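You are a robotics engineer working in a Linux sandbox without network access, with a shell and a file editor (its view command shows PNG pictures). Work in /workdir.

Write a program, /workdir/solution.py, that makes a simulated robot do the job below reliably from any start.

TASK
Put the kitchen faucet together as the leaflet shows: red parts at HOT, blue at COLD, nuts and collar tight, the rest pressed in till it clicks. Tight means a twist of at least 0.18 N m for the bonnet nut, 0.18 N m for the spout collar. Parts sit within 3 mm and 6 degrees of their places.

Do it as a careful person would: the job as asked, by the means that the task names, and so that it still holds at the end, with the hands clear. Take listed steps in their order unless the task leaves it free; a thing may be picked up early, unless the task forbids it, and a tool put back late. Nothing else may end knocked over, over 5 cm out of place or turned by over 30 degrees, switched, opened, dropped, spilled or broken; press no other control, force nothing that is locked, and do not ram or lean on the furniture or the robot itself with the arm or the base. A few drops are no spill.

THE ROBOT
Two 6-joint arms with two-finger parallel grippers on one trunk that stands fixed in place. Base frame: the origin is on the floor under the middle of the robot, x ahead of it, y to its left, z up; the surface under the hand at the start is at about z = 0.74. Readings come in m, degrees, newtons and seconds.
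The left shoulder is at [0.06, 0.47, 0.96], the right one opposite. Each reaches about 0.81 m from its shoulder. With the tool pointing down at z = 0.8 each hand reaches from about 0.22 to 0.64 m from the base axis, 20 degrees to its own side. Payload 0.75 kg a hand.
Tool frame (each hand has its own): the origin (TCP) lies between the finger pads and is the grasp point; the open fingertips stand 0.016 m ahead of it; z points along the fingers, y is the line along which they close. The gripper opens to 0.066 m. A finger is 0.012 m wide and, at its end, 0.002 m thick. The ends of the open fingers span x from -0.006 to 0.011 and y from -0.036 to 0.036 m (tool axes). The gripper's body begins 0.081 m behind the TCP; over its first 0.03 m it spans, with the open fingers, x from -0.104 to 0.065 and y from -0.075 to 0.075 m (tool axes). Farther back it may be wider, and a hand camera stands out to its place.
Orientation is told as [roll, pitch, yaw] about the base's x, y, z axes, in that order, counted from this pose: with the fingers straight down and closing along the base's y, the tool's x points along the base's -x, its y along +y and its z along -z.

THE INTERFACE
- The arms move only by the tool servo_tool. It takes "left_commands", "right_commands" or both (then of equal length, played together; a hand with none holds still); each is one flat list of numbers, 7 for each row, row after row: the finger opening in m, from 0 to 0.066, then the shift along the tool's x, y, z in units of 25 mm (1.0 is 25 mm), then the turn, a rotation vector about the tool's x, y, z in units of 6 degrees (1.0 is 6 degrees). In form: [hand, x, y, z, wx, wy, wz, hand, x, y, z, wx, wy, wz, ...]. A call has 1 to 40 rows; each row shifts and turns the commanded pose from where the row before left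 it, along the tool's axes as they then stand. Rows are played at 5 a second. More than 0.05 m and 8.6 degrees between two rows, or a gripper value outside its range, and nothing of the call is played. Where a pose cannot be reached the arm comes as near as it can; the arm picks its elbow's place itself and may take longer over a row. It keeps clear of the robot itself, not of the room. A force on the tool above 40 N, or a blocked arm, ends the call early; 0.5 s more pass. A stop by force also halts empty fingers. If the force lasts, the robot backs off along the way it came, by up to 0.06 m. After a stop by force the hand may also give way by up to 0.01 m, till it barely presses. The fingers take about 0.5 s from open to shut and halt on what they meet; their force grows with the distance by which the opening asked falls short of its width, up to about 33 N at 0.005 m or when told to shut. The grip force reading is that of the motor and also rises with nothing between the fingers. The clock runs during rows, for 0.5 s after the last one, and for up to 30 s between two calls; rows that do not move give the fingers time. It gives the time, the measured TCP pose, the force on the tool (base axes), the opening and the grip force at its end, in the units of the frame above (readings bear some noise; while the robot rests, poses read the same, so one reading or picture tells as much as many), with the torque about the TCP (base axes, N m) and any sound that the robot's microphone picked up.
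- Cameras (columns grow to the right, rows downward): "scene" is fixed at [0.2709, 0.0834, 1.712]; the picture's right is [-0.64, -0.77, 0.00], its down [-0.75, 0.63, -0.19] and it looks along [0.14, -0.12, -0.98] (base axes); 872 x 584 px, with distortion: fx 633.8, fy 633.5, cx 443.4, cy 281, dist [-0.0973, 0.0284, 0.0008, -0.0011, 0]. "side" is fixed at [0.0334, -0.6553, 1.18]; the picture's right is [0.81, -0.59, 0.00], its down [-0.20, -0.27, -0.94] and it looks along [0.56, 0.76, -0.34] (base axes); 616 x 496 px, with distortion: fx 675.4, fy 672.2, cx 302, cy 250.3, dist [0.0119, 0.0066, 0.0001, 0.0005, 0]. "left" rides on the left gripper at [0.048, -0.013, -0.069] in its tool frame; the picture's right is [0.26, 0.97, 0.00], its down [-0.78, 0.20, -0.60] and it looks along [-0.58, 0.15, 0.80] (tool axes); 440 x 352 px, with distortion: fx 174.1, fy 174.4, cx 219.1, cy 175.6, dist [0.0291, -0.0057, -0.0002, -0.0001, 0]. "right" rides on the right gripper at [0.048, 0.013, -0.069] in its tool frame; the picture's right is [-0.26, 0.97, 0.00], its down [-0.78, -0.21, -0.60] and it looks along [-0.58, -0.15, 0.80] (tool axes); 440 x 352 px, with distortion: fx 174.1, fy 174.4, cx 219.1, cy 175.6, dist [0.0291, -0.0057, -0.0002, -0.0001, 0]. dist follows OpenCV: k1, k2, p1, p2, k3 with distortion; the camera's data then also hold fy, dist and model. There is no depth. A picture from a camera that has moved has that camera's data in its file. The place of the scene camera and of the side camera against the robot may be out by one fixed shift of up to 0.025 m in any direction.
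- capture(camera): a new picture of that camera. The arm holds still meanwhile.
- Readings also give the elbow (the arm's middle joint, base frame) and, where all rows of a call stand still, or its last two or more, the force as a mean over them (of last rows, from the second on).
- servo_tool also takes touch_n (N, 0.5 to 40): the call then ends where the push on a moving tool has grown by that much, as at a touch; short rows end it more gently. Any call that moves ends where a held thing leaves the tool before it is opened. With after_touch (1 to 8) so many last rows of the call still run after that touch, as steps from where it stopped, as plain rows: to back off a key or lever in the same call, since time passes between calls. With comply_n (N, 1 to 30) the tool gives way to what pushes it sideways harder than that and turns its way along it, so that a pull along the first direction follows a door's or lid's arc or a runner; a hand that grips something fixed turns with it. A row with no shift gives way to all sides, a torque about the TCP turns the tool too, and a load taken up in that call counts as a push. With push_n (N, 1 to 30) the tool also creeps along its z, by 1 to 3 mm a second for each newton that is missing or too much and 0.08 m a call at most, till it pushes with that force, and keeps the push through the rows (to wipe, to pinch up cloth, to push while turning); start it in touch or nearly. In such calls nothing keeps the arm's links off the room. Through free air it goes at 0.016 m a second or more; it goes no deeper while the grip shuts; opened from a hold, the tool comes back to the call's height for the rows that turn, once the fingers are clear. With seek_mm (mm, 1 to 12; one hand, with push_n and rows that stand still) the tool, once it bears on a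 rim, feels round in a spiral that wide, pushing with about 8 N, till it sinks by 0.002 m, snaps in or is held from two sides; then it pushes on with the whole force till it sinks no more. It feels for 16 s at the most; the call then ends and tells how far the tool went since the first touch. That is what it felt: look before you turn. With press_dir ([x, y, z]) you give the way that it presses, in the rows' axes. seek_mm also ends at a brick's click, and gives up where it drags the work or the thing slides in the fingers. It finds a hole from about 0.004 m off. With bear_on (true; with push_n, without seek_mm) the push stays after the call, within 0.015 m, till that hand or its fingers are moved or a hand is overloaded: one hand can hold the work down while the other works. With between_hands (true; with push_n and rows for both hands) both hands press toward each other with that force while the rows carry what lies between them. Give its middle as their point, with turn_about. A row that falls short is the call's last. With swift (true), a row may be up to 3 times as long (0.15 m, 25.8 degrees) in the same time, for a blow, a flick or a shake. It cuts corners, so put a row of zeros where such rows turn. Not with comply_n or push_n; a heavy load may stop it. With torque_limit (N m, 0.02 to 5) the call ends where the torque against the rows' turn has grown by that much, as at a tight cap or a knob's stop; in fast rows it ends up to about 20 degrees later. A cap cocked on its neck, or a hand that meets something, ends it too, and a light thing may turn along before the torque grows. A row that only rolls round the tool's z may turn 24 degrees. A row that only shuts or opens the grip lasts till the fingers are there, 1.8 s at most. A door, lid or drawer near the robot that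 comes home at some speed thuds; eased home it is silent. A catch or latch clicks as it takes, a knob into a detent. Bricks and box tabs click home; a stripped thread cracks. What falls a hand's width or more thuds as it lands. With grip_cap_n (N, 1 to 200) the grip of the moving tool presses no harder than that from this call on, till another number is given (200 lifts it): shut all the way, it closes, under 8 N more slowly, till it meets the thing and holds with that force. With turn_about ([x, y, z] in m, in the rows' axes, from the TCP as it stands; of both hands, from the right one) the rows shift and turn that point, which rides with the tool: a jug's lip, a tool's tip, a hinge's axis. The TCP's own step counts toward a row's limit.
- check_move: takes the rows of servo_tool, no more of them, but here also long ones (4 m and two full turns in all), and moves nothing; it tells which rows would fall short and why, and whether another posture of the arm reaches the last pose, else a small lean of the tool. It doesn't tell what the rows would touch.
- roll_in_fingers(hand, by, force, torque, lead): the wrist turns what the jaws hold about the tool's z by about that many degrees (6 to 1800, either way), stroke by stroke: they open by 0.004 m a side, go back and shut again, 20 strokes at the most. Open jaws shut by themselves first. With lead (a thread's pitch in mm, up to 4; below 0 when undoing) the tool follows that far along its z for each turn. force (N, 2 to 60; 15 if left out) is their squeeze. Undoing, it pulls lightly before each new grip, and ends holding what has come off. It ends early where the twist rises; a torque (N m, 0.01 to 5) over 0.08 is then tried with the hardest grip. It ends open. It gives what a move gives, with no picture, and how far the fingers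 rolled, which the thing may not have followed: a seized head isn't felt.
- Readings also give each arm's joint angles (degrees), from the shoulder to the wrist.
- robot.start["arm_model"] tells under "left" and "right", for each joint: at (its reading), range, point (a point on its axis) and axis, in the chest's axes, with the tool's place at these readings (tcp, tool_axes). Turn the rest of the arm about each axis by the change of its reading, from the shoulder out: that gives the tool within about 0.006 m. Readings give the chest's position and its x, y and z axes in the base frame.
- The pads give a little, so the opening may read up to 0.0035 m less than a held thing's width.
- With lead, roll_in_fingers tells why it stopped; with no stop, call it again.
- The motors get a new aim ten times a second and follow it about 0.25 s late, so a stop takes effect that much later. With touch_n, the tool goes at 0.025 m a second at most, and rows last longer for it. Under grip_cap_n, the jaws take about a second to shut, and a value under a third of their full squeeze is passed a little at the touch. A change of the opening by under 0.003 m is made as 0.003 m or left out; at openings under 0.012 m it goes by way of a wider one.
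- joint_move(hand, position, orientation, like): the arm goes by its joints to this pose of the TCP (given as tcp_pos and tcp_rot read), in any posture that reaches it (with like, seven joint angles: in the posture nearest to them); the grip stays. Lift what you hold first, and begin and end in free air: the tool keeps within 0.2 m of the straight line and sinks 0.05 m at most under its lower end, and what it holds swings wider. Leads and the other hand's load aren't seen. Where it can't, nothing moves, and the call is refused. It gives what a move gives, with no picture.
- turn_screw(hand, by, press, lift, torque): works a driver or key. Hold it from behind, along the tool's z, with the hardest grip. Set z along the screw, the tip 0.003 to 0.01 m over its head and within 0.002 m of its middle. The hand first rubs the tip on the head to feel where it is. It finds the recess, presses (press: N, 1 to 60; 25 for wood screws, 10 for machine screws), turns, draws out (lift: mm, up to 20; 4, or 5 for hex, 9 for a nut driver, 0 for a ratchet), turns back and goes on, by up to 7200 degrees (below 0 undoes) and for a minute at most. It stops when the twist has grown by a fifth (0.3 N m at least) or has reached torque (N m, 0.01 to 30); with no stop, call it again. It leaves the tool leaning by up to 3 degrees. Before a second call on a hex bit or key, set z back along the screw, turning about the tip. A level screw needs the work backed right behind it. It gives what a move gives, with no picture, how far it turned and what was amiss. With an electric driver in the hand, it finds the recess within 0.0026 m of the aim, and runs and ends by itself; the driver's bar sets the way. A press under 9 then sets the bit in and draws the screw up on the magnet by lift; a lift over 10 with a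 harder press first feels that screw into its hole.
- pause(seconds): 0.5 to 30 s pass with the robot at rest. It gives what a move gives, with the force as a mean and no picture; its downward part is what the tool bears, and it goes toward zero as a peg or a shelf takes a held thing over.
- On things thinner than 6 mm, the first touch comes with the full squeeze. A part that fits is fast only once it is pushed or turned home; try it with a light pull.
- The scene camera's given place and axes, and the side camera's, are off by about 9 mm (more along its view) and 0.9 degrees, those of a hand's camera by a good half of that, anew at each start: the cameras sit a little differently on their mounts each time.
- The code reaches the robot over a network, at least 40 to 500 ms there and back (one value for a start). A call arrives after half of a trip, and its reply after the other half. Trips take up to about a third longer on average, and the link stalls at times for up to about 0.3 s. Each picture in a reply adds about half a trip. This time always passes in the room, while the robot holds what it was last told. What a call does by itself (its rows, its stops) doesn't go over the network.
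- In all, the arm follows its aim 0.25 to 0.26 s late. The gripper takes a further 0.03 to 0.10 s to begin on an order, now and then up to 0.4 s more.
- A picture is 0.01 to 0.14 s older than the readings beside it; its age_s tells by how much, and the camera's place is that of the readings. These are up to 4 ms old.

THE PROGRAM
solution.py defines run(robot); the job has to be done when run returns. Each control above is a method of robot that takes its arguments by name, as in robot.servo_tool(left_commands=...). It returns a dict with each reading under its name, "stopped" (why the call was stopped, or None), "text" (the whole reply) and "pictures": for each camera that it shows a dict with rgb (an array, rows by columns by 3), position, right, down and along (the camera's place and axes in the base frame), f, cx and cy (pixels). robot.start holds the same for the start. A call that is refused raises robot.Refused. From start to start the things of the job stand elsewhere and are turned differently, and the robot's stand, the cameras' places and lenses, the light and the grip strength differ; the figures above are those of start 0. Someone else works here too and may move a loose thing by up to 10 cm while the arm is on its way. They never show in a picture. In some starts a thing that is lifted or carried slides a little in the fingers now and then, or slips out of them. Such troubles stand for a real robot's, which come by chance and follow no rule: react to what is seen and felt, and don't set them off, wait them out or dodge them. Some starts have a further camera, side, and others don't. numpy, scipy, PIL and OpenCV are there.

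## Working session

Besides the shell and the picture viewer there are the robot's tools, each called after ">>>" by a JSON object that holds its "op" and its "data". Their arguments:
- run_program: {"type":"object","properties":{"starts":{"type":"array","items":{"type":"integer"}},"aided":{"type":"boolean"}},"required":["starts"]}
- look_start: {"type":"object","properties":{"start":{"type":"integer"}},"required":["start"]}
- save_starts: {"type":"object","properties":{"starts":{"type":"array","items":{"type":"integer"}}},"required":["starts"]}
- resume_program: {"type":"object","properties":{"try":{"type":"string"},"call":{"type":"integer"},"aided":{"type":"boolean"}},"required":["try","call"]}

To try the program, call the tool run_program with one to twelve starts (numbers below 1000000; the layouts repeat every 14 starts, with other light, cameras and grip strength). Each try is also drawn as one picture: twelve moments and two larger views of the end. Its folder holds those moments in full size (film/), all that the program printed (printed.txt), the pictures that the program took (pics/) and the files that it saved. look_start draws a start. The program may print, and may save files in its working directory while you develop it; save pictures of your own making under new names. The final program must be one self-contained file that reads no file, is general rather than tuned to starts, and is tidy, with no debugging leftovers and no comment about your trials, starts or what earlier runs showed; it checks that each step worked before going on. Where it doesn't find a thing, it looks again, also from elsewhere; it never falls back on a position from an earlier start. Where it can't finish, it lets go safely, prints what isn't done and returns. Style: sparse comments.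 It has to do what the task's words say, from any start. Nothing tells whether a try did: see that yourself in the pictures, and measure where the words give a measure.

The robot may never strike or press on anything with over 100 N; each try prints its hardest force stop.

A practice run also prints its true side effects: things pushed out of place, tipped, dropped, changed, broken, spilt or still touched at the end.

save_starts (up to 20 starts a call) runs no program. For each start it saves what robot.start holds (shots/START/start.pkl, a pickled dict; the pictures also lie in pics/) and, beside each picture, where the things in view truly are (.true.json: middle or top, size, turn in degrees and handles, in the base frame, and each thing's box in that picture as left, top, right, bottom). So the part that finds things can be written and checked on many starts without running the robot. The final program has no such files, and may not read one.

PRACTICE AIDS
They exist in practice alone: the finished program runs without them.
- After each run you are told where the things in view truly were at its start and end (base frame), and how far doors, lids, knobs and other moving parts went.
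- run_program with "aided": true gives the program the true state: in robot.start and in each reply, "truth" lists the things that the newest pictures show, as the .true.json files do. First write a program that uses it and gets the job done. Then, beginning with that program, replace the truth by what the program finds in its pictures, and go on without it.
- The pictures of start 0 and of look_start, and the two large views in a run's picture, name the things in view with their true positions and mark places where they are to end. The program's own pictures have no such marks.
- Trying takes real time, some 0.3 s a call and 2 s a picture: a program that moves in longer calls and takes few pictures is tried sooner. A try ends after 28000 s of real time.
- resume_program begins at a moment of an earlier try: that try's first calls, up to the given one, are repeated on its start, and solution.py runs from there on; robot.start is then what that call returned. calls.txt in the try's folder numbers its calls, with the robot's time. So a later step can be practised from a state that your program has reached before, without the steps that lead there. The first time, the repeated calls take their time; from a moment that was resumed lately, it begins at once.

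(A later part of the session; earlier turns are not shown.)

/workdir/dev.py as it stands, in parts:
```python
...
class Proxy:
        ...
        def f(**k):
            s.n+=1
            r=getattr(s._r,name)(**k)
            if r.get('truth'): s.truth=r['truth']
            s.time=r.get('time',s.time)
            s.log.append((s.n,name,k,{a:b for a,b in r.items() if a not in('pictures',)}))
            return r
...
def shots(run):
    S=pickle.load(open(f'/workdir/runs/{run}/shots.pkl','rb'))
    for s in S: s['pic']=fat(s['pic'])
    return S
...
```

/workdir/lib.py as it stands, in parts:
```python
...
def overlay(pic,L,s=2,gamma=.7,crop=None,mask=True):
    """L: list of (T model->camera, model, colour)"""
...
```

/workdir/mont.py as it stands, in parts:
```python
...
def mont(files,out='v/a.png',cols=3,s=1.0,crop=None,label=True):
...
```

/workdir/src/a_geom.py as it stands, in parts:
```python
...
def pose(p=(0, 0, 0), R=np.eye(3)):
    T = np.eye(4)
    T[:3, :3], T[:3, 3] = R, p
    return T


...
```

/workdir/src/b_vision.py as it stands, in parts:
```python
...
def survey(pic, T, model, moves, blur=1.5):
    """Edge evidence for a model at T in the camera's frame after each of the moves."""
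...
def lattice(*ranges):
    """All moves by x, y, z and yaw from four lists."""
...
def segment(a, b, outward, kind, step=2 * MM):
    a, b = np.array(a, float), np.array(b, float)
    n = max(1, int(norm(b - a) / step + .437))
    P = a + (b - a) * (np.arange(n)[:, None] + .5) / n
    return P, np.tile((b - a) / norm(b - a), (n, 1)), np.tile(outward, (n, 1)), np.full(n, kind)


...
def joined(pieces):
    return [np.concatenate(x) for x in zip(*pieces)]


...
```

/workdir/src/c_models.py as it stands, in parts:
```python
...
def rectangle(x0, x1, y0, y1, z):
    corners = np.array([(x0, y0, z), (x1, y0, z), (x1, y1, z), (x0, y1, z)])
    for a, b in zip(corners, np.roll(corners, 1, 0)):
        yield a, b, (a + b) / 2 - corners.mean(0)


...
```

```bash
cd /workdir && cat exp.py dev.py lib.py o.sh mont.py solution.py
```

```text
from dev import *
def park(a):
    p=apply(a.base,[.25,a.sign*.3,1.]); a.jump(a.inverse(hand_pose(p,0)))
def setup(rb):
    arms=[Arm(rb,s) for s in('left','right')]
    for a in arms[::-1]: park(a)
    pic=Picture(rb.capture(camera='scene')['pictures']['scene']); c=adjoint(pose(SLAB*UP))
    f=search((pic,pic.T),faucet_body,pose([.5,0,0]),c@spread(10,[1,1,3])@c.T,lattice(span(.12,.005),span(.12,.005),[0],span(15*DEG,3*DEG)),blur=2)
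    B=inv(upright(apply(f.T,SLAB*UP)*[1,1,0],logm(f.T[:3,:3])[2])); keep(pic,None,'scene',F=f.T)
    for a in arms:
        a.base=B; s=a.sign
        for i,(p,az,th) in enumerate([((-.11,.10,.99),-10,0),((-.07,.10,.95),-60,0),((-.07,.10,.95),-130,0),((-.07,.08,.94),30,0),((0,.10,.93),-40,10),((0,.08,.90),-70,20),((0,0,.92),-45,28),((-.09,0,.9),-30,10)]):
            a.move(hand_pose(np.array(p)*[1,s,1],az*s*DEG,th*DEG))
            if i==0: say('fingers',a.find_fingers())
            pic=a.look(); T0=pic.T; ok=a.register(pic); say(a.side,i,ok,(untwist(inv(T0)@pic.T)*S6).round(1)); keep(pic,a,'cal')
        say(a.errors[:3]*1000,np.degrees(a.errors[3:9]),a.errors[9:]*S6)
        a.move(hand_pose([-.15,s*.1,1.0],-20*s*DEG)); park(a)
    return arms
def true_base(arms):
    l,r=[apply(pose(a.errors[:3])@a.base,a.points[1]) for a in arms]; d=l-r
    return upright((l+r)/2*[1,1,0],np.arctan2(d[1],d[0])-np.pi/2)@pose([-.06,0,0])
def where(arms,name,T=None):
    B=true_base(arms); T=T or arms[0].robot.start['truth']
    return sorted([(apply(B,t['centre']),t) for t in T if t['name']==name],key=lambda c:-c[0][1])
def locate(a,part,p,wide=.012,yaw=None):
    pic=a.look(); a.register(pic); T=upright(p,yaw or 0)
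    f=search((pic,pic.T),part,T,spread([2,2,.3],[.3,.3,.01 if yaw is None else 5]),lattice(span(wide,.001),span(wide,.001),[0],[0] if yaw is None else span(12*DEG,4*DEG)),3,blur=1,reaches=(3,2,1.5,1.5))
    say('locate',part.name,round(f.quality,2),(f.T[:3,3]-p)*1000); keep(pic,a,'locate',part=part.name,T=f.T); return f.T
def inspect(a,part,held,tag='held'):
    pic=a.look(); R=np.kron(np.eye(2),held[:3,:3]); cov=R.T@spread([1.5,.3,.7],[1,2,1 if part is HANDLE else .3])@R; C=adjoint(inv(held)@pose([.003,0,.011],held[:3,:3])); cov=C@cov@C.T
    f=Fit([(pic,a.eye)],part,held,cov); say('held',round(f.quality,2),(untwist(f.T@inv(held))*S6).round(1),'foot',f.T[:3,3]*1000,'sd',np.sqrt(np.diag(f.cov))*S6)
    keep(pic,a,tag,part=part.name,held=f.T)
    for H in part.hulls(): pic.cover(apply(inv(a.eye)@f.T,H))
    return f.T,pic
PAD=np.array([.0034,0,.011])
def pick(a,part,p,gz,az,lean,w,yaw=None):
    """gz: height of pad centre over foot"""
    G=lambda p:hand_pose(p+gz*UP,az,lean)@pose(-PAD)
    a.move(pose(UP*.09)@G(p),opening=w); a.move(pose(UP*(part.height-gz+.015))@G(p)); T=locate(a,part,p,yaw=yaw); g=G(T[:3,3])
    a.move(g,pace=.012); a.settle(g,PAD,1*MM); show(a,'at',g); T=locate(a,part,T[:3,3],.002,yaw=None if yaw is None else logm(T[:3,:3])[2]); a.grip(0); show(a,'grip',g)
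    held=inv(a.tool)@T; held[1,3]=0
    a.move(pose(UP*.035)@a.tool,pace=.01); held,_=inspect(a,part,held); a.move(pose(UP*(.93-a.tool[2,3]))@a.tool)
    return held
def aimed(a,held,p,az):
    """tool pose that puts the part's foot upright at p with the tool's heading az"""
    T=inv(held); y=T[:3,1]; return upright(p,az+np.pi/2-np.arctan2(y[1],y[0]))@T
def foot(a,held,tag,port):
    T=a.tool@held; say(a.robot.n,f't{a.robot.time:.0f}',tag,'foot',((T[:3,3]-port)*1000).round(1),'tilt',np.degrees(T[:2,2]).round(1),'F',a.force.round(1),'M',a.torque.round(2),'w',round(a.width*1000,1),'lag',np.degrees(a.q-a.aim).round(1),extras(a.reply) or '')
NAMES={'red valve cartridge':RED_CARTRIDGE,'blue valve cartridge':BLUE_CARTRIDGE,'red index button':RED_BUTTON,'blue index button':BLUE_BUTTON,'bonnet nut':NUT,'spout collar':COLLAR,'cross handle':HANDLE,'spout bushing':BUSHING,'spout board':SPOUT_BOARD,'cartridge board':CARTRIDGE_BOARD,'gooseneck spout':SPOUT}
def true_room(truth,B):
    room=Room()
    for t in truth:
        if t['name'] not in NAMES: continue
        sh=NAMES[t['name']]; T=B@upright([*t['centre'][:2],t['foot_top_z'][0]],(t['yaw']+90)*DEG)
        if sh is SPOUT: T=T@pose([.0565,0,0])
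        room.things.append(Thing(sh,T))
    return room
def thing(room,shape,key=None): return min([t for t in room.things if t.shape is shape and not t.fitted],key=key or (lambda t:0))
def locate2(a,room,th,wide=.012):
    pic=a.look(); a.register(pic,room.faucet); part=th.shape; y=part.period>0
    f=search((pic,pic.T),part,th.T,spread([2,2,.3],[.3,.3,5 if y else .01] if part is not SPOUT else [1,1,3]),lattice(span(wide,.001),span(wide,.001),[0],span(12*DEG,4*DEG) if y and wide>.005 else [0]),3,blur=1,reaches=(3,2,1.5,1.5))
    say('locate',part.name,round(f.quality,2),untwist(inv(th.T)@f.T)*S6); keep(pic,a,'locate',part=part.name,T=f.T); th.T=f.T
def pick2(a,room,th,gz,az,lean,w,back=None,wide=.012):
    part=th.shape; G=lambda:hand_pose(apply(th.T,gz*UP),az() if callable(az) else az,lean)@pose(-PAD)
    off=(lambda d:G()@pose([0,0,-d])) if back else (lambda d:pose(UP*d)@G())
    room.travel(a,off(back or part.height-gz+.025),w); locate2(a,room,th,wide)
    a.move(off(.012 if not back else .02),pace=.012); locate2(a,room,th,.002); g=G()
    a.move(g,pace=.006); a.settle(g,PAD,.8*MM,4); show(a,'at',g); locate2(a,room,th,.001); a.grip(0); show(a,'grip',g)
    held=inv(a.tool)@th.T; held[1,3]-=apply(held,gz*UP)[1]
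    for dz in ([.035] if part is not SPOUT else [.02,.02,.02]): a.move(pose(UP*dz)@a.tool,pace=.006); show(a,'lift')
    a.held,_=inspect(a,part,held); a.thing=th
def insert2(a,room,port,mouth,az,zs,Fs,yaw=None):
    """mouth: foot height (mm over PORT_TOP) at first contact"""
    th=a.thing; part=th.shape; P=port+UP*PORT_TOP
    A=lambda z:aimed(a,a.held,P+UP*z*MM,az) if yaw is None else upright(P+UP*z*MM,yaw)@inv(a.held)
    room.travel(a,A(mouth+18))
    for z in(mouth+3,):
        a.held,pic=inspect(a,part,a.held); say(a.register(pic,room.faucet),untwist(a.fix)*S6); keep(pic,a,'hover',held=a.held); tip=a.held[:3,3]
        a.move(A(z),pace=.005); say(a.settle(A(z),tip,.6*MM,4)); foot(a,a.held,'hover',P)
    a.held,pic=inspect(a,part,a.held); say(a.register(pic,room.faucet),untwist(a.fix)*S6); keep(pic,a,'hover',held=a.held); tip=a.held[:3,3]; a.settle(A(z),tip,.6*MM,3); foot(a,a.held,'hover',P)
    for z in zs:
        a.move(A(z),pace=.004,load=np.zeros(3)); foot(a,a.held,f'z{z}',P); zz=((a.tool@a.held)[2,3]-PORT_TOP)/MM
        if zz>z+2.5: break
    for F in Fs:
        zz=((a.tool@a.held)[2,3]-PORT_TOP)/MM
        a.move(A(zz),load=-UP*F,tip=tip,rest=2); foot(a,a.held,f'F{F}',P)
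    h,_=inspect(a,part,a.held); return A
def release(a,w,up=.04):
    a.play([],w,rest=3); th=a.thing; th.T=a.tool@a.held; a.thing=None; show(a,'open'); a.forget(); a.move(pose(UP*up)@a.tool,pace=.01); keep(a.look(),a,'after'); return th
def tr(rb,arms,*names):
    B=true_base(arms)
    for t in rb.truth:
        if t['name'] in names: say('   truth',t['name'],(apply(B,t['centre'])*1000).round(1),'foot',round((t['foot_top_z'][0]-PORT_TOP)*1000,1),'yaw',t['yaw'],'tilt',t['tilt'])
from lib import *
import os,traceback
class Proxy:
    def __init__(s,robot): s._r=robot; s.start=robot.start; s.Refused=robot.Refused; s.n=0; s.log=[]; s.truth=robot.start.get('truth'); s.time=0
    def __getattr__(s,name):
        def f(**k):
            s.n+=1
            r=getattr(s._r,name)(**k)
            if r.get('truth'): s.truth=r['truth']
            s.time=r.get('time',s.time)
            s.log.append((s.n,name,k,{a:b for a,b in r.items() if a not in('pictures',)}))
            return r
        return f
LOG=[None]
def say(*a):
    if LOG[0] is None: LOG[0]=open('out.txt','w')
    print(*a,file=LOG[0],flush=True)
def extras(r): return {k:str(v)[:110] for k,v in r.items() if not k.startswith(('left_','right_','chest','text','truth','pictures','time','stops so','stopped in')) and 'joints allow' not in k and v is not None}
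def show(a,tag='',goal=None):
    T=a.tool; say(a.robot.n,f't{a.robot.time:.0f}',tag,a.side[0],'p',(T[:3,3]*1000).round(1) if goal is None else (a.miss(goal)*S6).round(1),'F',a.force.round(1),'M',a.torque.round(2),'w',round(a.width*1000,1),a.squeeze,'lag',np.degrees(a.q-a.aim).round(1),extras(a.reply) or '')
SHAPES={k:v for k,v in globals().items() if isinstance(v,(Part,Board))}
class P(pickle.Pickler):
    def persistent_id(s,o): return next((k for k,v in SHAPES.items() if v is o),None)
class U(pickle.Unpickler):
    def persistent_load(s,k): return SHAPES[k]
def checkpoint(name,arms,**extra):
    rb=arms[0].robot
    P(open(f'ck_{name}.pkl','wb')).dump((rb.n,[{k:v for k,v in a.__dict__.items() if k!='robot'} for a in arms],extra)); say('CHECKPOINT',name,rb.n)
def restore(path,rb):
    n,ds,extra=U(open(path,'rb')).load(); rb.n=n; arms=[]
    for d in ds: a=Arm.__new__(Arm); a.__dict__.update(d); a.robot=rb; arms.append(a); a.__dict__.setdefault('load',np.zeros(6))
    return arms,extra
SHOTS=[]
def keep(pic,a,tag,**k): SHOTS.append(dict(tag=tag,side=a.side if a else None,pic=slim(pic),tool=a.tool if a else None,eye=a.eye if a else None,w=a.width if a else None,truth=a.robot.truth if a else None,**k))
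def slim(pic): d=dict(pic.__dict__); d['rgb']=d['rgb'].astype(np.float16); d['free']=d['free'].copy(); return d
def fat(d): p=Picture.__new__(Picture); p.__dict__.update(d); p.rgb=p.rgb.astype(np.float32); return p
def shots(run):
    S=pickle.load(open(f'/workdir/runs/{run}/shots.pkl','rb'))
    for s in S: s['pic']=fat(s['pic'])
    return S
def harness(f):
    def run(robot):
        rb=Proxy(robot); LOG[0]=None; SHOTS.clear()
        try: f(rb)
        except Exception: say(traceback.format_exc()); print(traceback.format_exc()[-600:])
        finally: pickle.dump(SHOTS,open('shots.pkl','wb')); pickle.dump(rb.log,open('log.pkl','wb'))
    return run
import glob as _g
for _f in sorted(_g.glob('/workdir/src/*.py')): exec(compile(open(_f).read(),_f,'exec'))
import pickle,sys,time
from mont import mont
np.set_printoptions(precision=2,suppress=True,linewidth=190)
S6=np.r_[[1000]*3,[1/DEG]*3]
def overlay(pic,L,s=2,gamma=.7,crop=None,mask=True):
    """L: list of (T model->camera, model, colour)"""
    im=cv2.resize((255*(np.clip(pic.rgb[...,::-1],0,255)/255.)**gamma).astype(np.uint8),None,fx=s,fy=s,interpolation=cv2.INTER_CUBIC)
    if mask:
        cs=cv2.findContours(cv2.resize(1-pic.free,None,fx=s,fy=s,interpolation=cv2.INTER_NEAREST),cv2.RETR_LIST,cv2.CHAIN_APPROX_SIMPLE)[0]; cv2.drawContours(im,cs,-1,(255,128,0),1)
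    for T,model,col in L:
        E=model(inv(T)[:3,3]); u,n,ok=pic.project(T,E)
        for p in u[ok]: cv2.circle(im,tuple(np.round(((p+.5)*s-.5)*16).astype(int).tolist()),12,col,-1,cv2.LINE_AA,4)
    if crop is not None: im=im[crop[1]*s:crop[3]*s,crop[0]*s:crop[2]*s]
    return im
d=$(ls -d runs/* | tail -1); [ -n "$2" ] && d=runs/$2; echo $d; sed 's/  */ /g; s/\[ /[/g; s/ \]/]/g' $d/out.txt | tail -n +${1:-1} | cut -c1-${W:-260}
import cv2, numpy as np, sys
def mont(files,out='v/a.png',cols=3,s=1.0,crop=None,label=True):
    ims=[]
    for f in files:
        im=cv2.imread(f) if isinstance(f,str) else f
        if crop: im=im[crop[1]:crop[3],crop[0]:crop[2]]
        im=cv2.resize(im,None,fx=s,fy=s,interpolation=cv2.INTER_CUBIC if s>1 else cv2.INTER_AREA)
        if label and isinstance(f,str): cv2.putText(im,f.split('/')[-1][:-4],(3,14),0,0.5,(0,255,0),1)
        ims.append(im)
    H=max(i.shape[0] for i in ims); W=max(i.shape[1] for i in ims)
    cols=min(cols,len(ims)); rows=(len(ims)+cols-1)//cols
    c=np.zeros((rows*H,cols*W,3),np.uint8)
    for j,im in enumerate(ims): c[(j//cols)*H:(j//cols)*H+im.shape[0],(j%cols)*W:(j%cols)*W+im.shape[1]]=im
    cv2.imwrite(out,c)
if __name__=='__main__':
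    mont(sys.argv[3:],cols=int(sys.argv[1]),s=float(sys.argv[2]))
def grid(f,s=2,crop=None,step=20,gamma=0.7):
    im=cv2.imread(f) if isinstance(f,str) else f
    x0,y0,x1,y1=crop or (0,0,im.shape[1],im.shape[0])
    im=(255*(im[y0:y1,x0:x1]/255.)**gamma).astype(np.uint8)
    im=cv2.resize(im,None,fx=s,fy=s,interpolation=cv2.INTER_CUBIC)
    for x in range(-(-x0//step)*step,x1,step):
        X=int((x-x0+.5)*s); cv2.putText(im,str(x),(X-10,12),0,0.35,(0,255,0),1)
        for y in range(-(-y0//step)*step,y1,step): cv2.circle(im,(X,int((y-y0+.5)*s)),1,(0,255,0),-1)
    for y in range(-(-y0//step)*step,y1,step): cv2.putText(im,str(y),(0,int((y-y0+.5)*s)+4),0,0.35,(0,255,0),1)
    return im
import sys; sys.path.insert(0,'/workdir')
from exp import *
V=[(-.13,.11,1.04,-15,5),(-.06,.20,1.03,-90,0),(-.08,.14,1.03,50,0),(-.21,.17,.94,-10,0),(-.19,.05,.92,-80,0),(-.17,.04,.93,30,0),(-.06,.07,.93,-40,10),(0,.03,.92,-50,30)]
def main(rb):
    arms=[Arm(rb,s) for s in('left','right')]; F=[]; rng=np.random.default_rng(int(rb.start['left_tcp_pos'][0]*1e4))
    park(arms[1])
    for a in arms:
        s=a.sign
        for i,(x,y,z,az,th) in enumerate(V):
            g=hand_pose([x,y*s,z],az*s*DEG,th*DEG)
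            if a.inverse(g) is None: say('unreachable',a.side,i); continue
            if i==0: a.jump(a.inverse(g)); say('fingers',a.find_fingers())
            else: a.move(g); F.append((a.side,a.q,a.aim,a.rub.copy()))
            t=time.process_time(); pic=a.look(); T0=pic.T; ok=a.register(pic); say(a.side,i,ok,(untwist(inv(T0)@pic.T)*S6).round(1),round(time.process_time()-t,1),extras(a.reply) or ''); keep(pic,a,'cal',q=a.q,ok=ok)
            if i>=3:
                for k in range(2):
                    a.follow([a.q+rng.choice([-1,1],6)*.6*DEG]); F.append((a.side,a.q,a.aim,a.rub.copy()))
        say(a.errors[:3]*1000,np.degrees(a.errors[3:9]),a.errors[9:]*S6)
        a.move(hand_pose([-.15,s*.1,1.03],-20*s*DEG)); park(a)
    checkpoint('cal',arms,F=F)
run=harness(main)
```

View /workdir/start0/pics/000_scene.png

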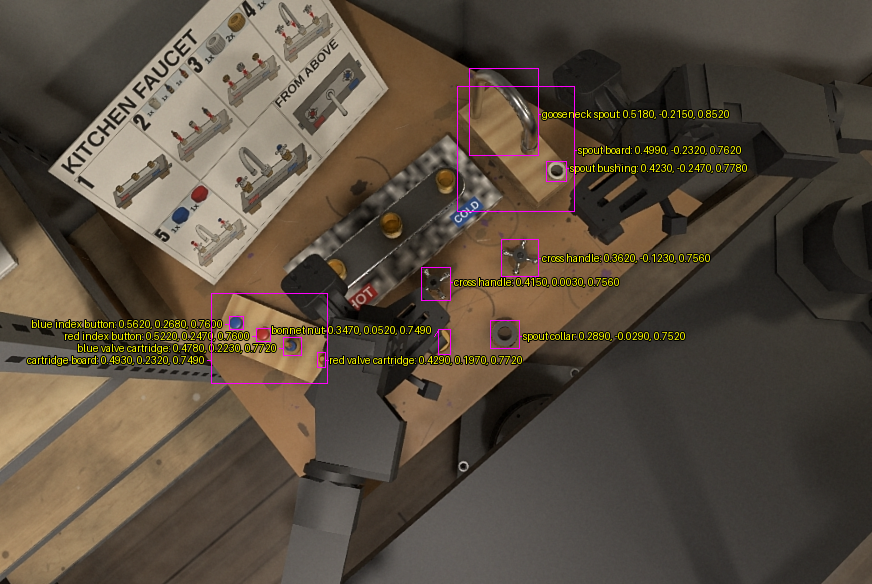

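```bash
cd /workdir && ls runs runs/022_start28 && rm -f v/*.png && cat > t31.py <<'E'
from exp import *
S=shots(sys.argv[1])
mont([overlay(s['pic'],[],s=1) for s in S],cols=4)
for t in S[0]['truth']: print({k:v for k,v in t.items() if k not in('box',)})
E
python3 t31.py 022_start28
```

```text
runs:
002_start0
003_start0
003_start1
003_start3
004_start0
005_start1
005_start19
005_start23
006_start0
007_start0
008_start0
009_start0
010_start0
011_start0
012_start0
013_start0
014_start0
015_start0
016_start0
017_start0
018_start0
019_start0
020_start0
021_start0
022_start28
022_start29
022_start30
022_start31
022_start32
022_start33
022_start34

runs/022_start28:
calls.txt
ck_cal.pkl
film
film.png
log.pkl
out.txt
pics
printed.txt
shots.pkl
solution.py
{'name': 'red valve cartridge', 'centre': [0.429, 0.197, 0.772], 'size': [0.025, 0.025, 0.056], 'yaw': -62.0, 'tilt': 0, 'foot_top_z': [0.744, 0.8]}
{'name': 'blue valve cartridge', 'centre': [0.478, 0.223, 0.772], 'size': [0.025, 0.025, 0.056], 'yaw': -62.0, 'tilt': 0, 'foot_top_z': [0.744, 0.8]}
{'name': 'spout bushing', 'centre': [0.423, -0.247, 0.778], 'size': [0.027, 0.026, 0.029], 'yaw': -91.0, 'tilt': 0, 'foot_top_z': [0.764, 0.793]}
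{'name': 'bonnet nut', 'centre': [0.29, 0.197, 0.749], 'size': [0.038, 0.038, 0.018], 'yaw': -89.0, 'tilt': 0, 'foot_top_z': [0.74, 0.758]}
{'name': 'bonnet nut', 'centre': [0.347, 0.052, 0.749], 'size': [0.038, 0.038, 0.018], 'yaw': -88.0, 'tilt': 0, 'foot_top_z': [0.74, 0.758]}
{'name': 'cross handle', 'centre': [0.415, 0.003, 0.756], 'size': [0.058, 0.058, 0.032], 'yaw': -98.0, 'tilt': 0, 'foot_top_z': [0.74, 0.772]}
{'name': 'cross handle', 'centre': [0.362, -0.123, 0.756], 'size': [0.058, 0.058, 0.032], 'yaw': -56.0, 'tilt': 0, 'foot_top_z': [0.74, 0.772]}
{'name': 'red index button', 'centre': [0.522, 0.247, 0.76], 'size': [0.019, 0.019, 0.015], 'yaw': -62.0, 'tilt': 0, 'foot_top_z': [0.753, 0.768]}
{'name': 'blue index button', 'centre': [0.562, 0.268, 0.76], 'size': [0.019, 0.019, 0.015], 'yaw': -62.0, 'tilt': 0, 'foot_top_z': [0.753, 0.768]}
{'name': 'spout collar', 'centre': [0.289, -0.029, 0.752], 'size': [0.041, 0.041, 0.025], 'yaw': -75.0, 'tilt': 0, 'foot_top_z': [0.74, 0.765]}
{'name': 'gooseneck spout', 'centre': [0.518, -0.215, 0.852], 'size': [0.022, 0.134, 0.217], 'yaw': -91.0, 'tilt': 1, 'foot_top_z': [0.742, 0.961]}
{'name': 'cartridge board', 'centre': [0.493, 0.231, 0.749], 'size': [0.08, 0.205, 0.018], 'yaw': -62.0, 'tilt': 0, 'foot_top_z': [0.74, 0.758]}
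{'name': 'spout board', 'centre': [0.499, -0.233, 0.762], 'size': [0.072, 0.19, 0.044], 'yaw': -91.0, 'tilt': 0, 'foot_top_z': [0.74, 0.784]}
```

View /workdir/v/a.png

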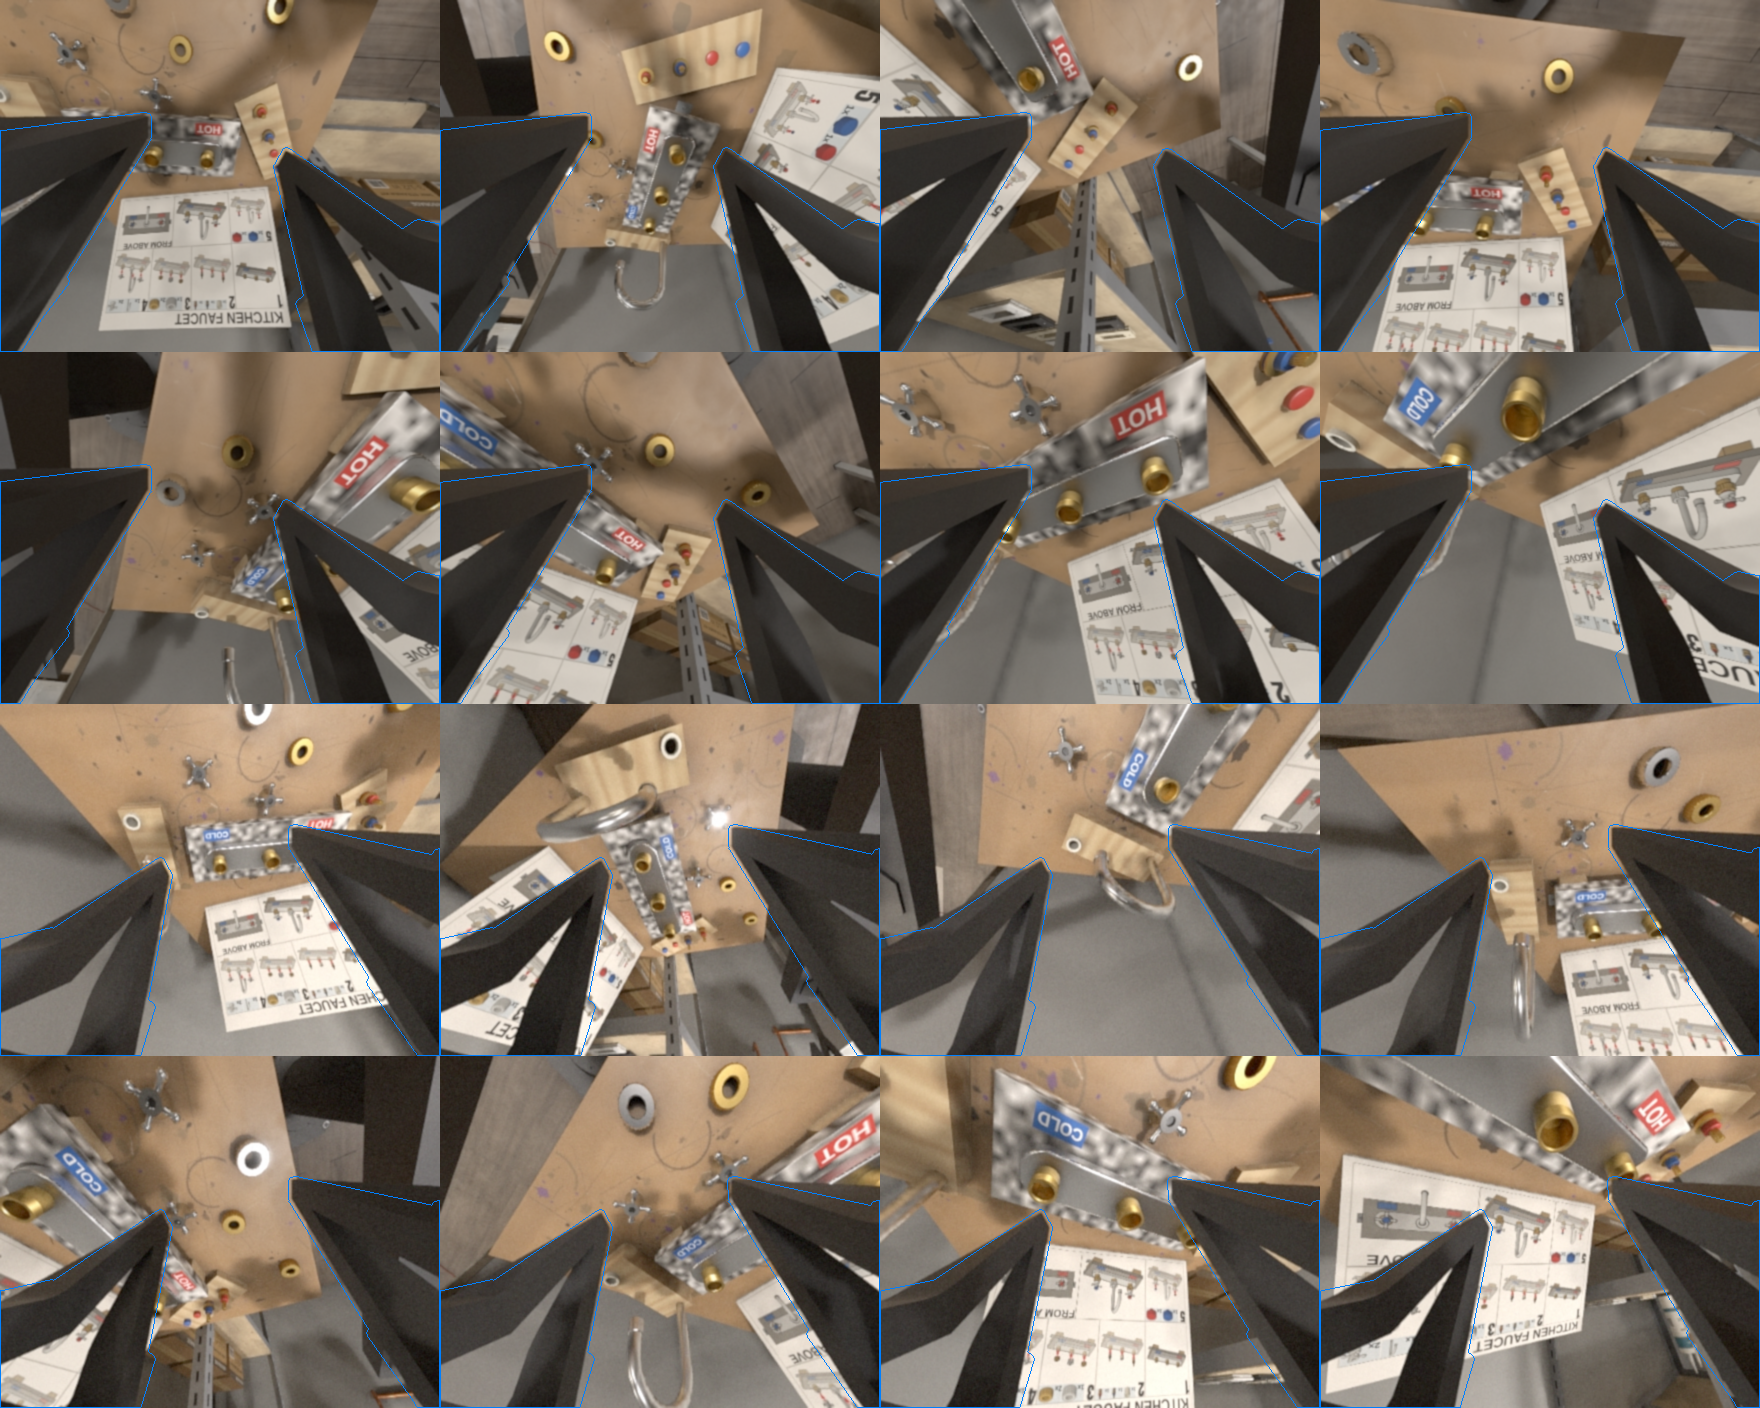

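```bash
cd /workdir && rm -f v/*.png && cat > t32.py <<'E'
from exp import *
from mont import grid as G
S=shots('022_start28')
mont([G(overlay(S[i]['pic'],[],s=1,gamma=.8,mask=False),2,step=40) for i in (0,2,3,5)],cols=2)
E
python3 t32.py
```

```text
(no output)
```

View /workdir/v/a.png

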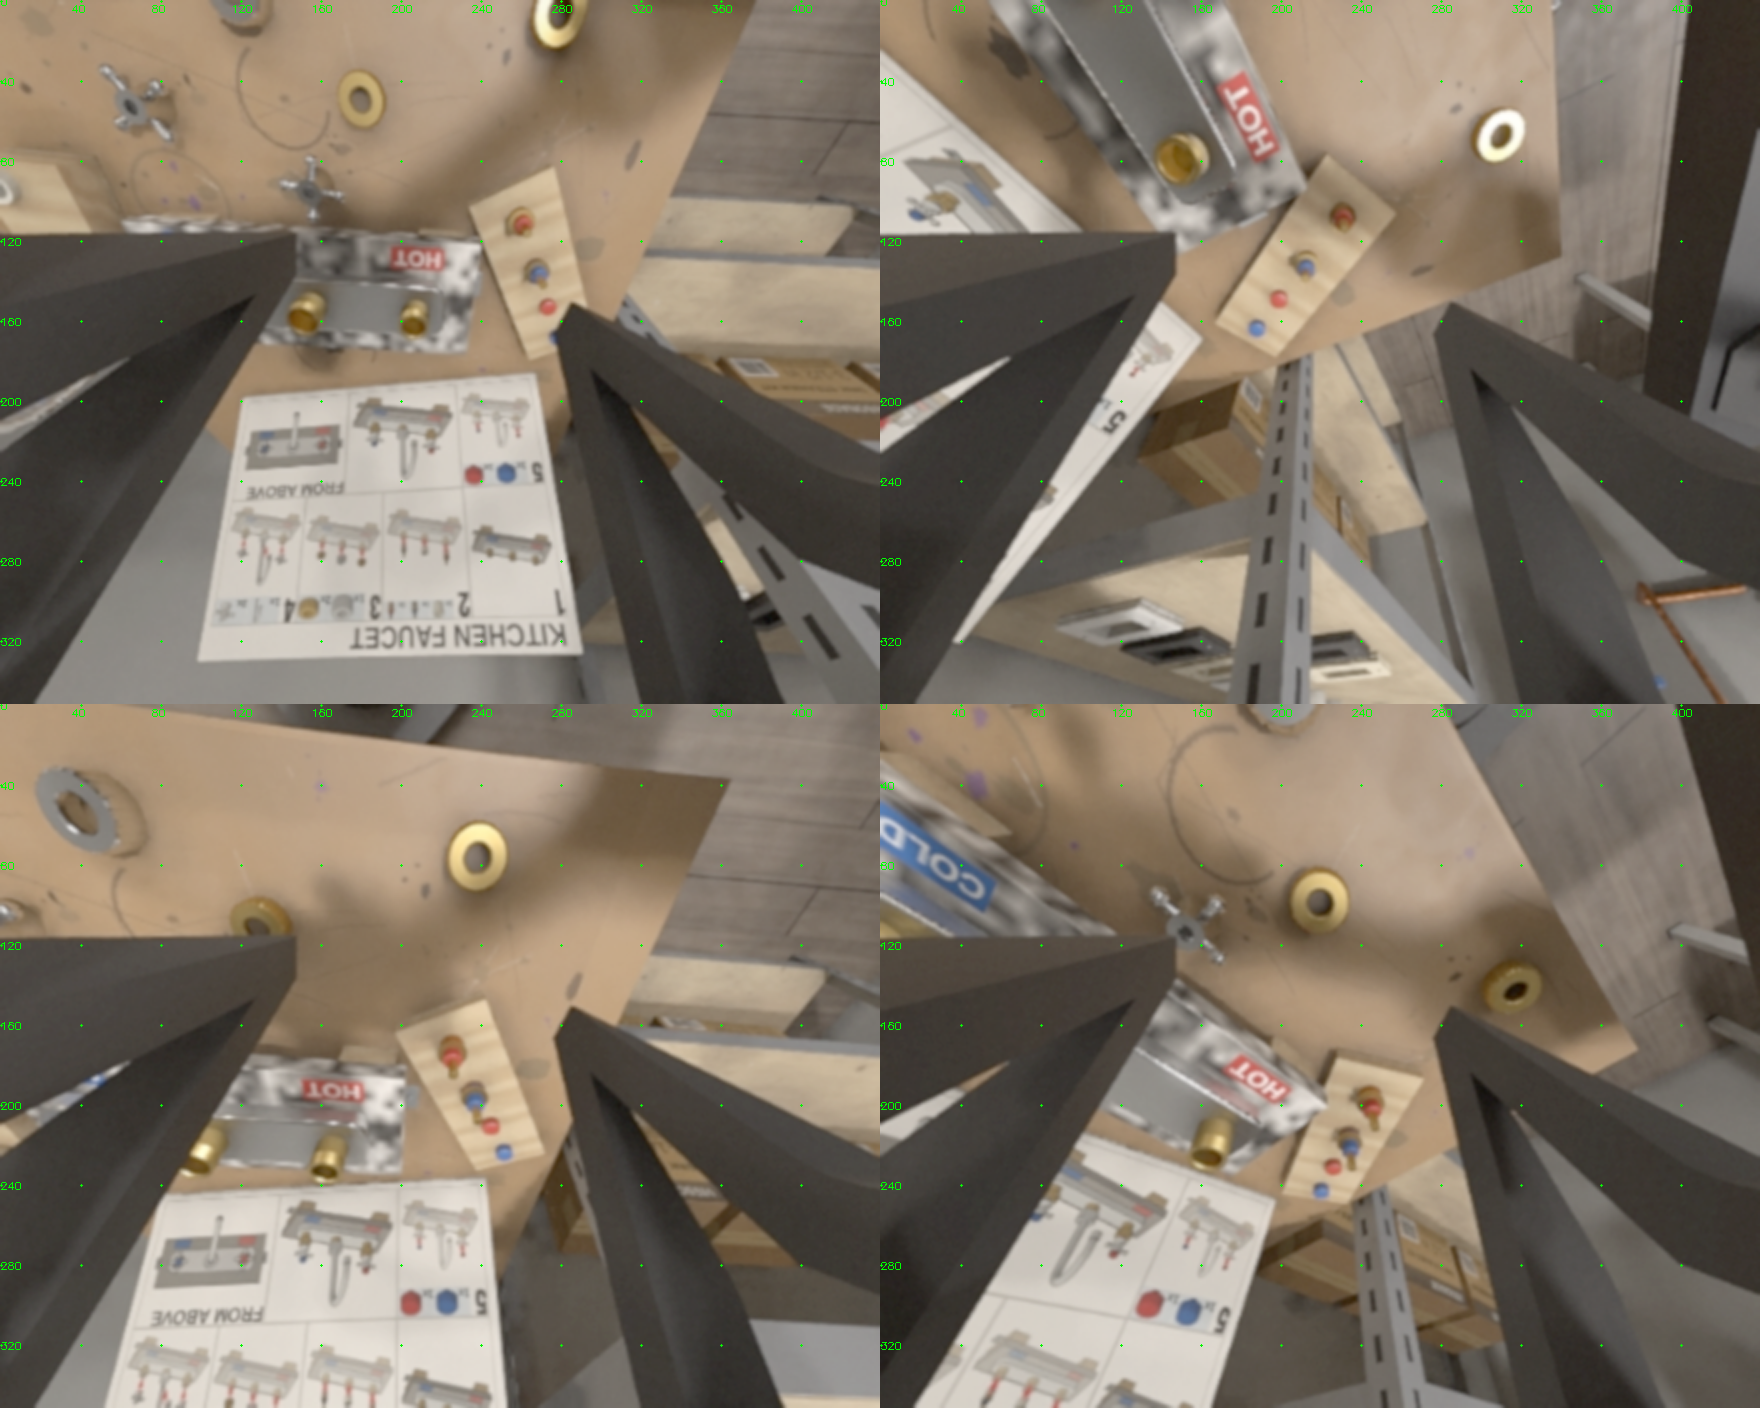

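```bash
cd /workdir && cat > t33.py <<'E'
from exp import *
S=shots('022_start28')
def ray(p,u):
    n=cv2.undistortPoints(np.array([[u]],float),np.array([[p.f[0],0,p.centre[0]],[0,p.f[1],p.centre[1]],[0,0,1]]),p.dist)[0,0]
    return p.T[:3,3],p.T[:3,:3]@np.r_[n,1]
def on(p,u,z): o,d=ray(p,u); return o+d*(z-o[2])/d[2]
for name,L in dict(centre=[(2,(195,345)),(5,(258,345)),(0,(418,315))],l=[(2,(176,345)),(5,(243,345))],r=[(2,(214,345)),(5,(273,345))]).items():
    A=[];b=[]
    for i,u in L:
        o,d=ray(S[i]['pic'],u); n=np.array([-d[1],d[0]]); n/=norm(n); A.append(n); b.append(n@o[:2])
    print(name,np.linalg.lstsq(np.array(A),np.array(b),rcond=None)[0]*1000)
print('corner',on(S[2]['pic'],(340,128),.74)*1000,on(S[5]['pic'],(378,173),.74)*1000,on(S[3]['pic'],(363,37),.74)*1000, on(S[2]['pic'],(150,190),.74)*1000)
print('right',on(S[10]['pic'],(98,158),.74)*1000,on(S[4]['pic'],(113,257),.74)*1000)
print('leaflet',[on(S[0]['pic'],u,.74)*1000 for u in((120,197),(267,186))])
E
python3 t33.py
```

```text
centre [ 46.39 349.85]
l [ 51.74 318.03]
r [ 45.86 397.66]
corner [-268.03  339.23  740.  ] [-268.9   340.52  740.  ] [-268.98  337.11  740.  ] [197.05 308.53 740.  ]
right [-268.11 -406.63  740.  ] [-265.45 -411.84  740.  ]
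leaflet [array([ 202.47, -157.14,  740.  ]), array([130.94, 263.87, 740.  ])]
```

```bash
cd /workdir && rm -f v/*.png && cat > t34.py <<'E'
from exp import *
x0,y0=float(sys.argv[1]),float(sys.argv[2])
def post(eye):
    return joined([segment((x,y,.5),(x,y,1.3),(1,0,0),0,.02) for x,y in((x0,y0),(x0+.04,y0),(x0,y0+.04))]+[segment(*s,0,.02) for s in rectangle(-.268,.3,-.41,.34,.74)]+[segment(a,b,(1,0,0),0,.01) for a,b in [((.195,-.16,.74),(.125,.27,.74))]])
L=[]
for run,I in (('022_start28',(0,2,3,9)),('022_start30',(0,2,3,9)),('022_start33',(0,2,3,9))):
    S=shots(run); L+=[overlay(S[i]['pic'],[(inv(S[i]['pic'].T),post,(0,255,0))],s=1,mask=False) for i in I]
mont(L,cols=4)
E
python3 t34.py .03 .35
```

```text
(no output)
```

View /workdir/v/a.png

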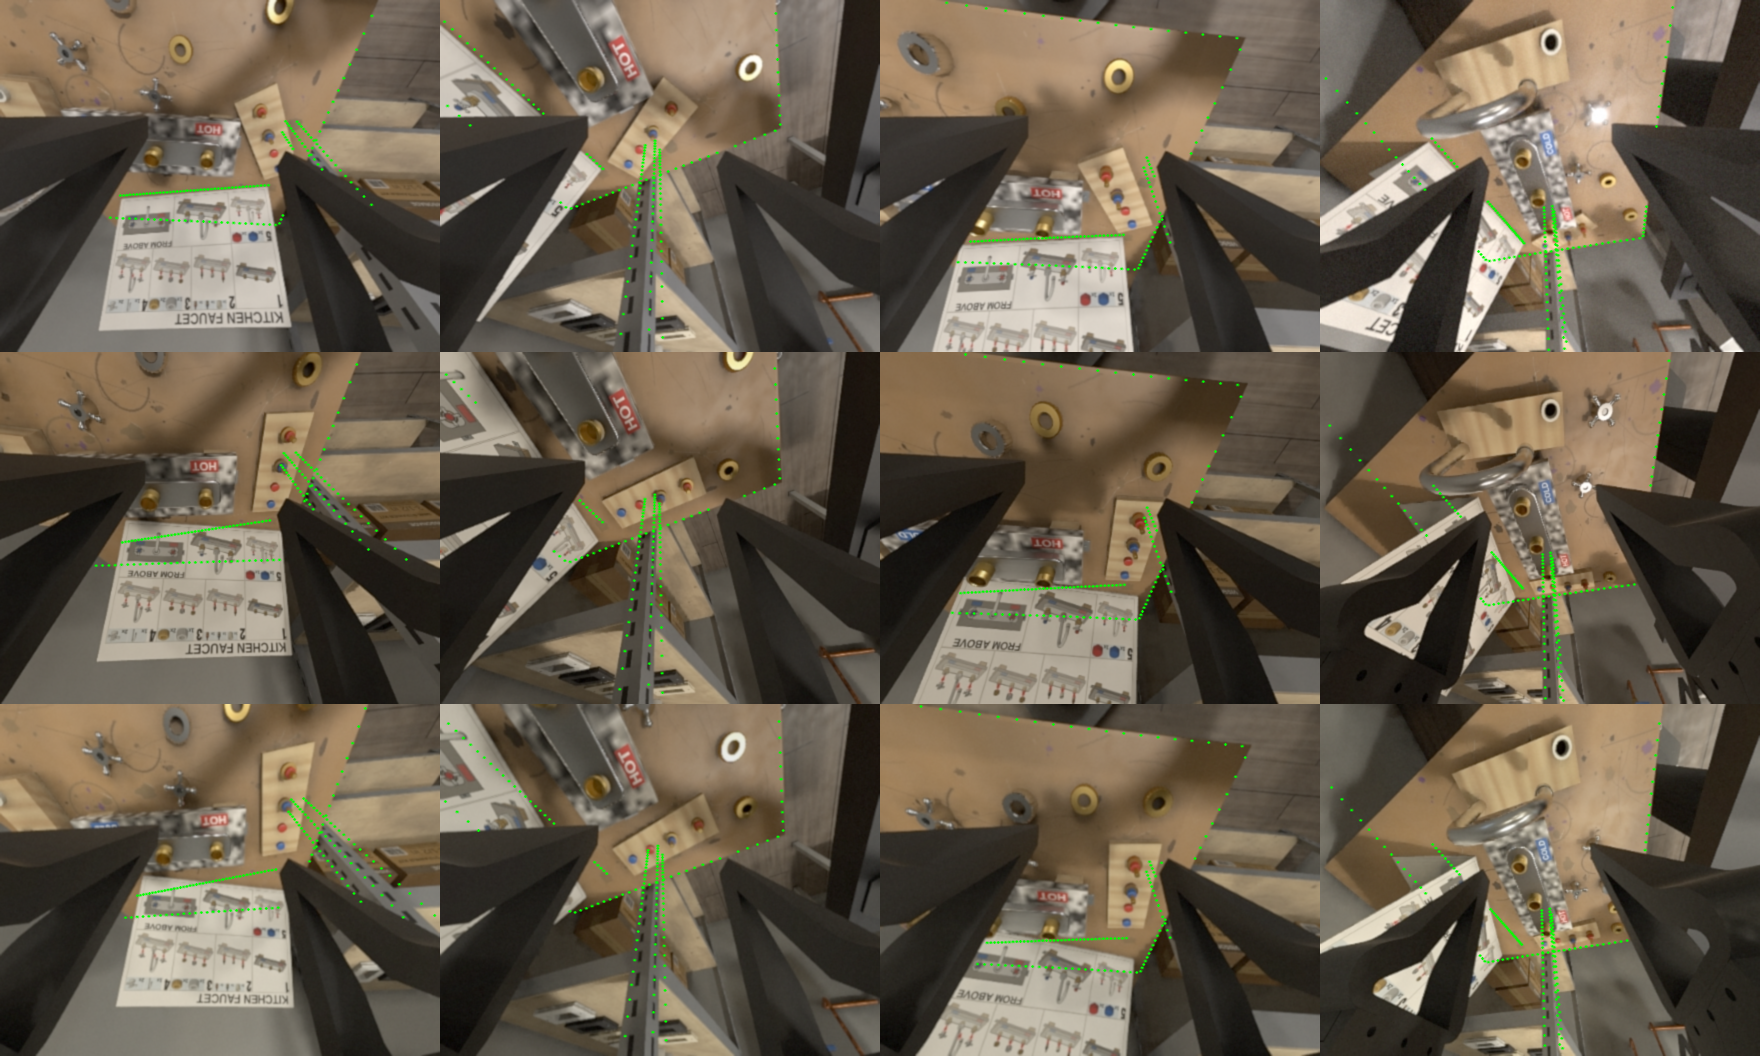

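```bash
cd /workdir && rm -f v/*.png && cat > t34.py <<'E'
from exp import *
def post(eye):
    c=[(0,0),(.04,0),(0,.04)]
    return joined([segment((x,y,.6),(x,y,1.2),o,0,.005) for (x,y),o in zip(c[1:],[(1,-1,0),(-1,1,0)])])
L=[]
for run,I in (('022_start30',(0,2,5)),('022_start33',(0,2,5))):
    S=shots(run); M=lattice(np.arange(0,.12,.002),np.arange(.34,.46,.002),[0],[0])
    sc=sum(survey(S[i]['pic'],inv(S[i]['pic'].T)@pose([.05,.38,0]),post,pose([-.05,-.38,0])@M,blur=1) for i in I)
    T=M[sc.argmax()]; print(T[:3,3])
    L+=[overlay(S[i]['pic'],[(inv(S[i]['pic'].T)@T,lambda e:[x[::4] for x in post(e)],(0,255,0))],s=2,mask=False,crop=(150,130,440,352)) for i in I]
mont(L,cols=3)
E
python3 t34.py
```

```text
[0.09 0.45 0.  ]
[0.08 0.43 0.  ]
```

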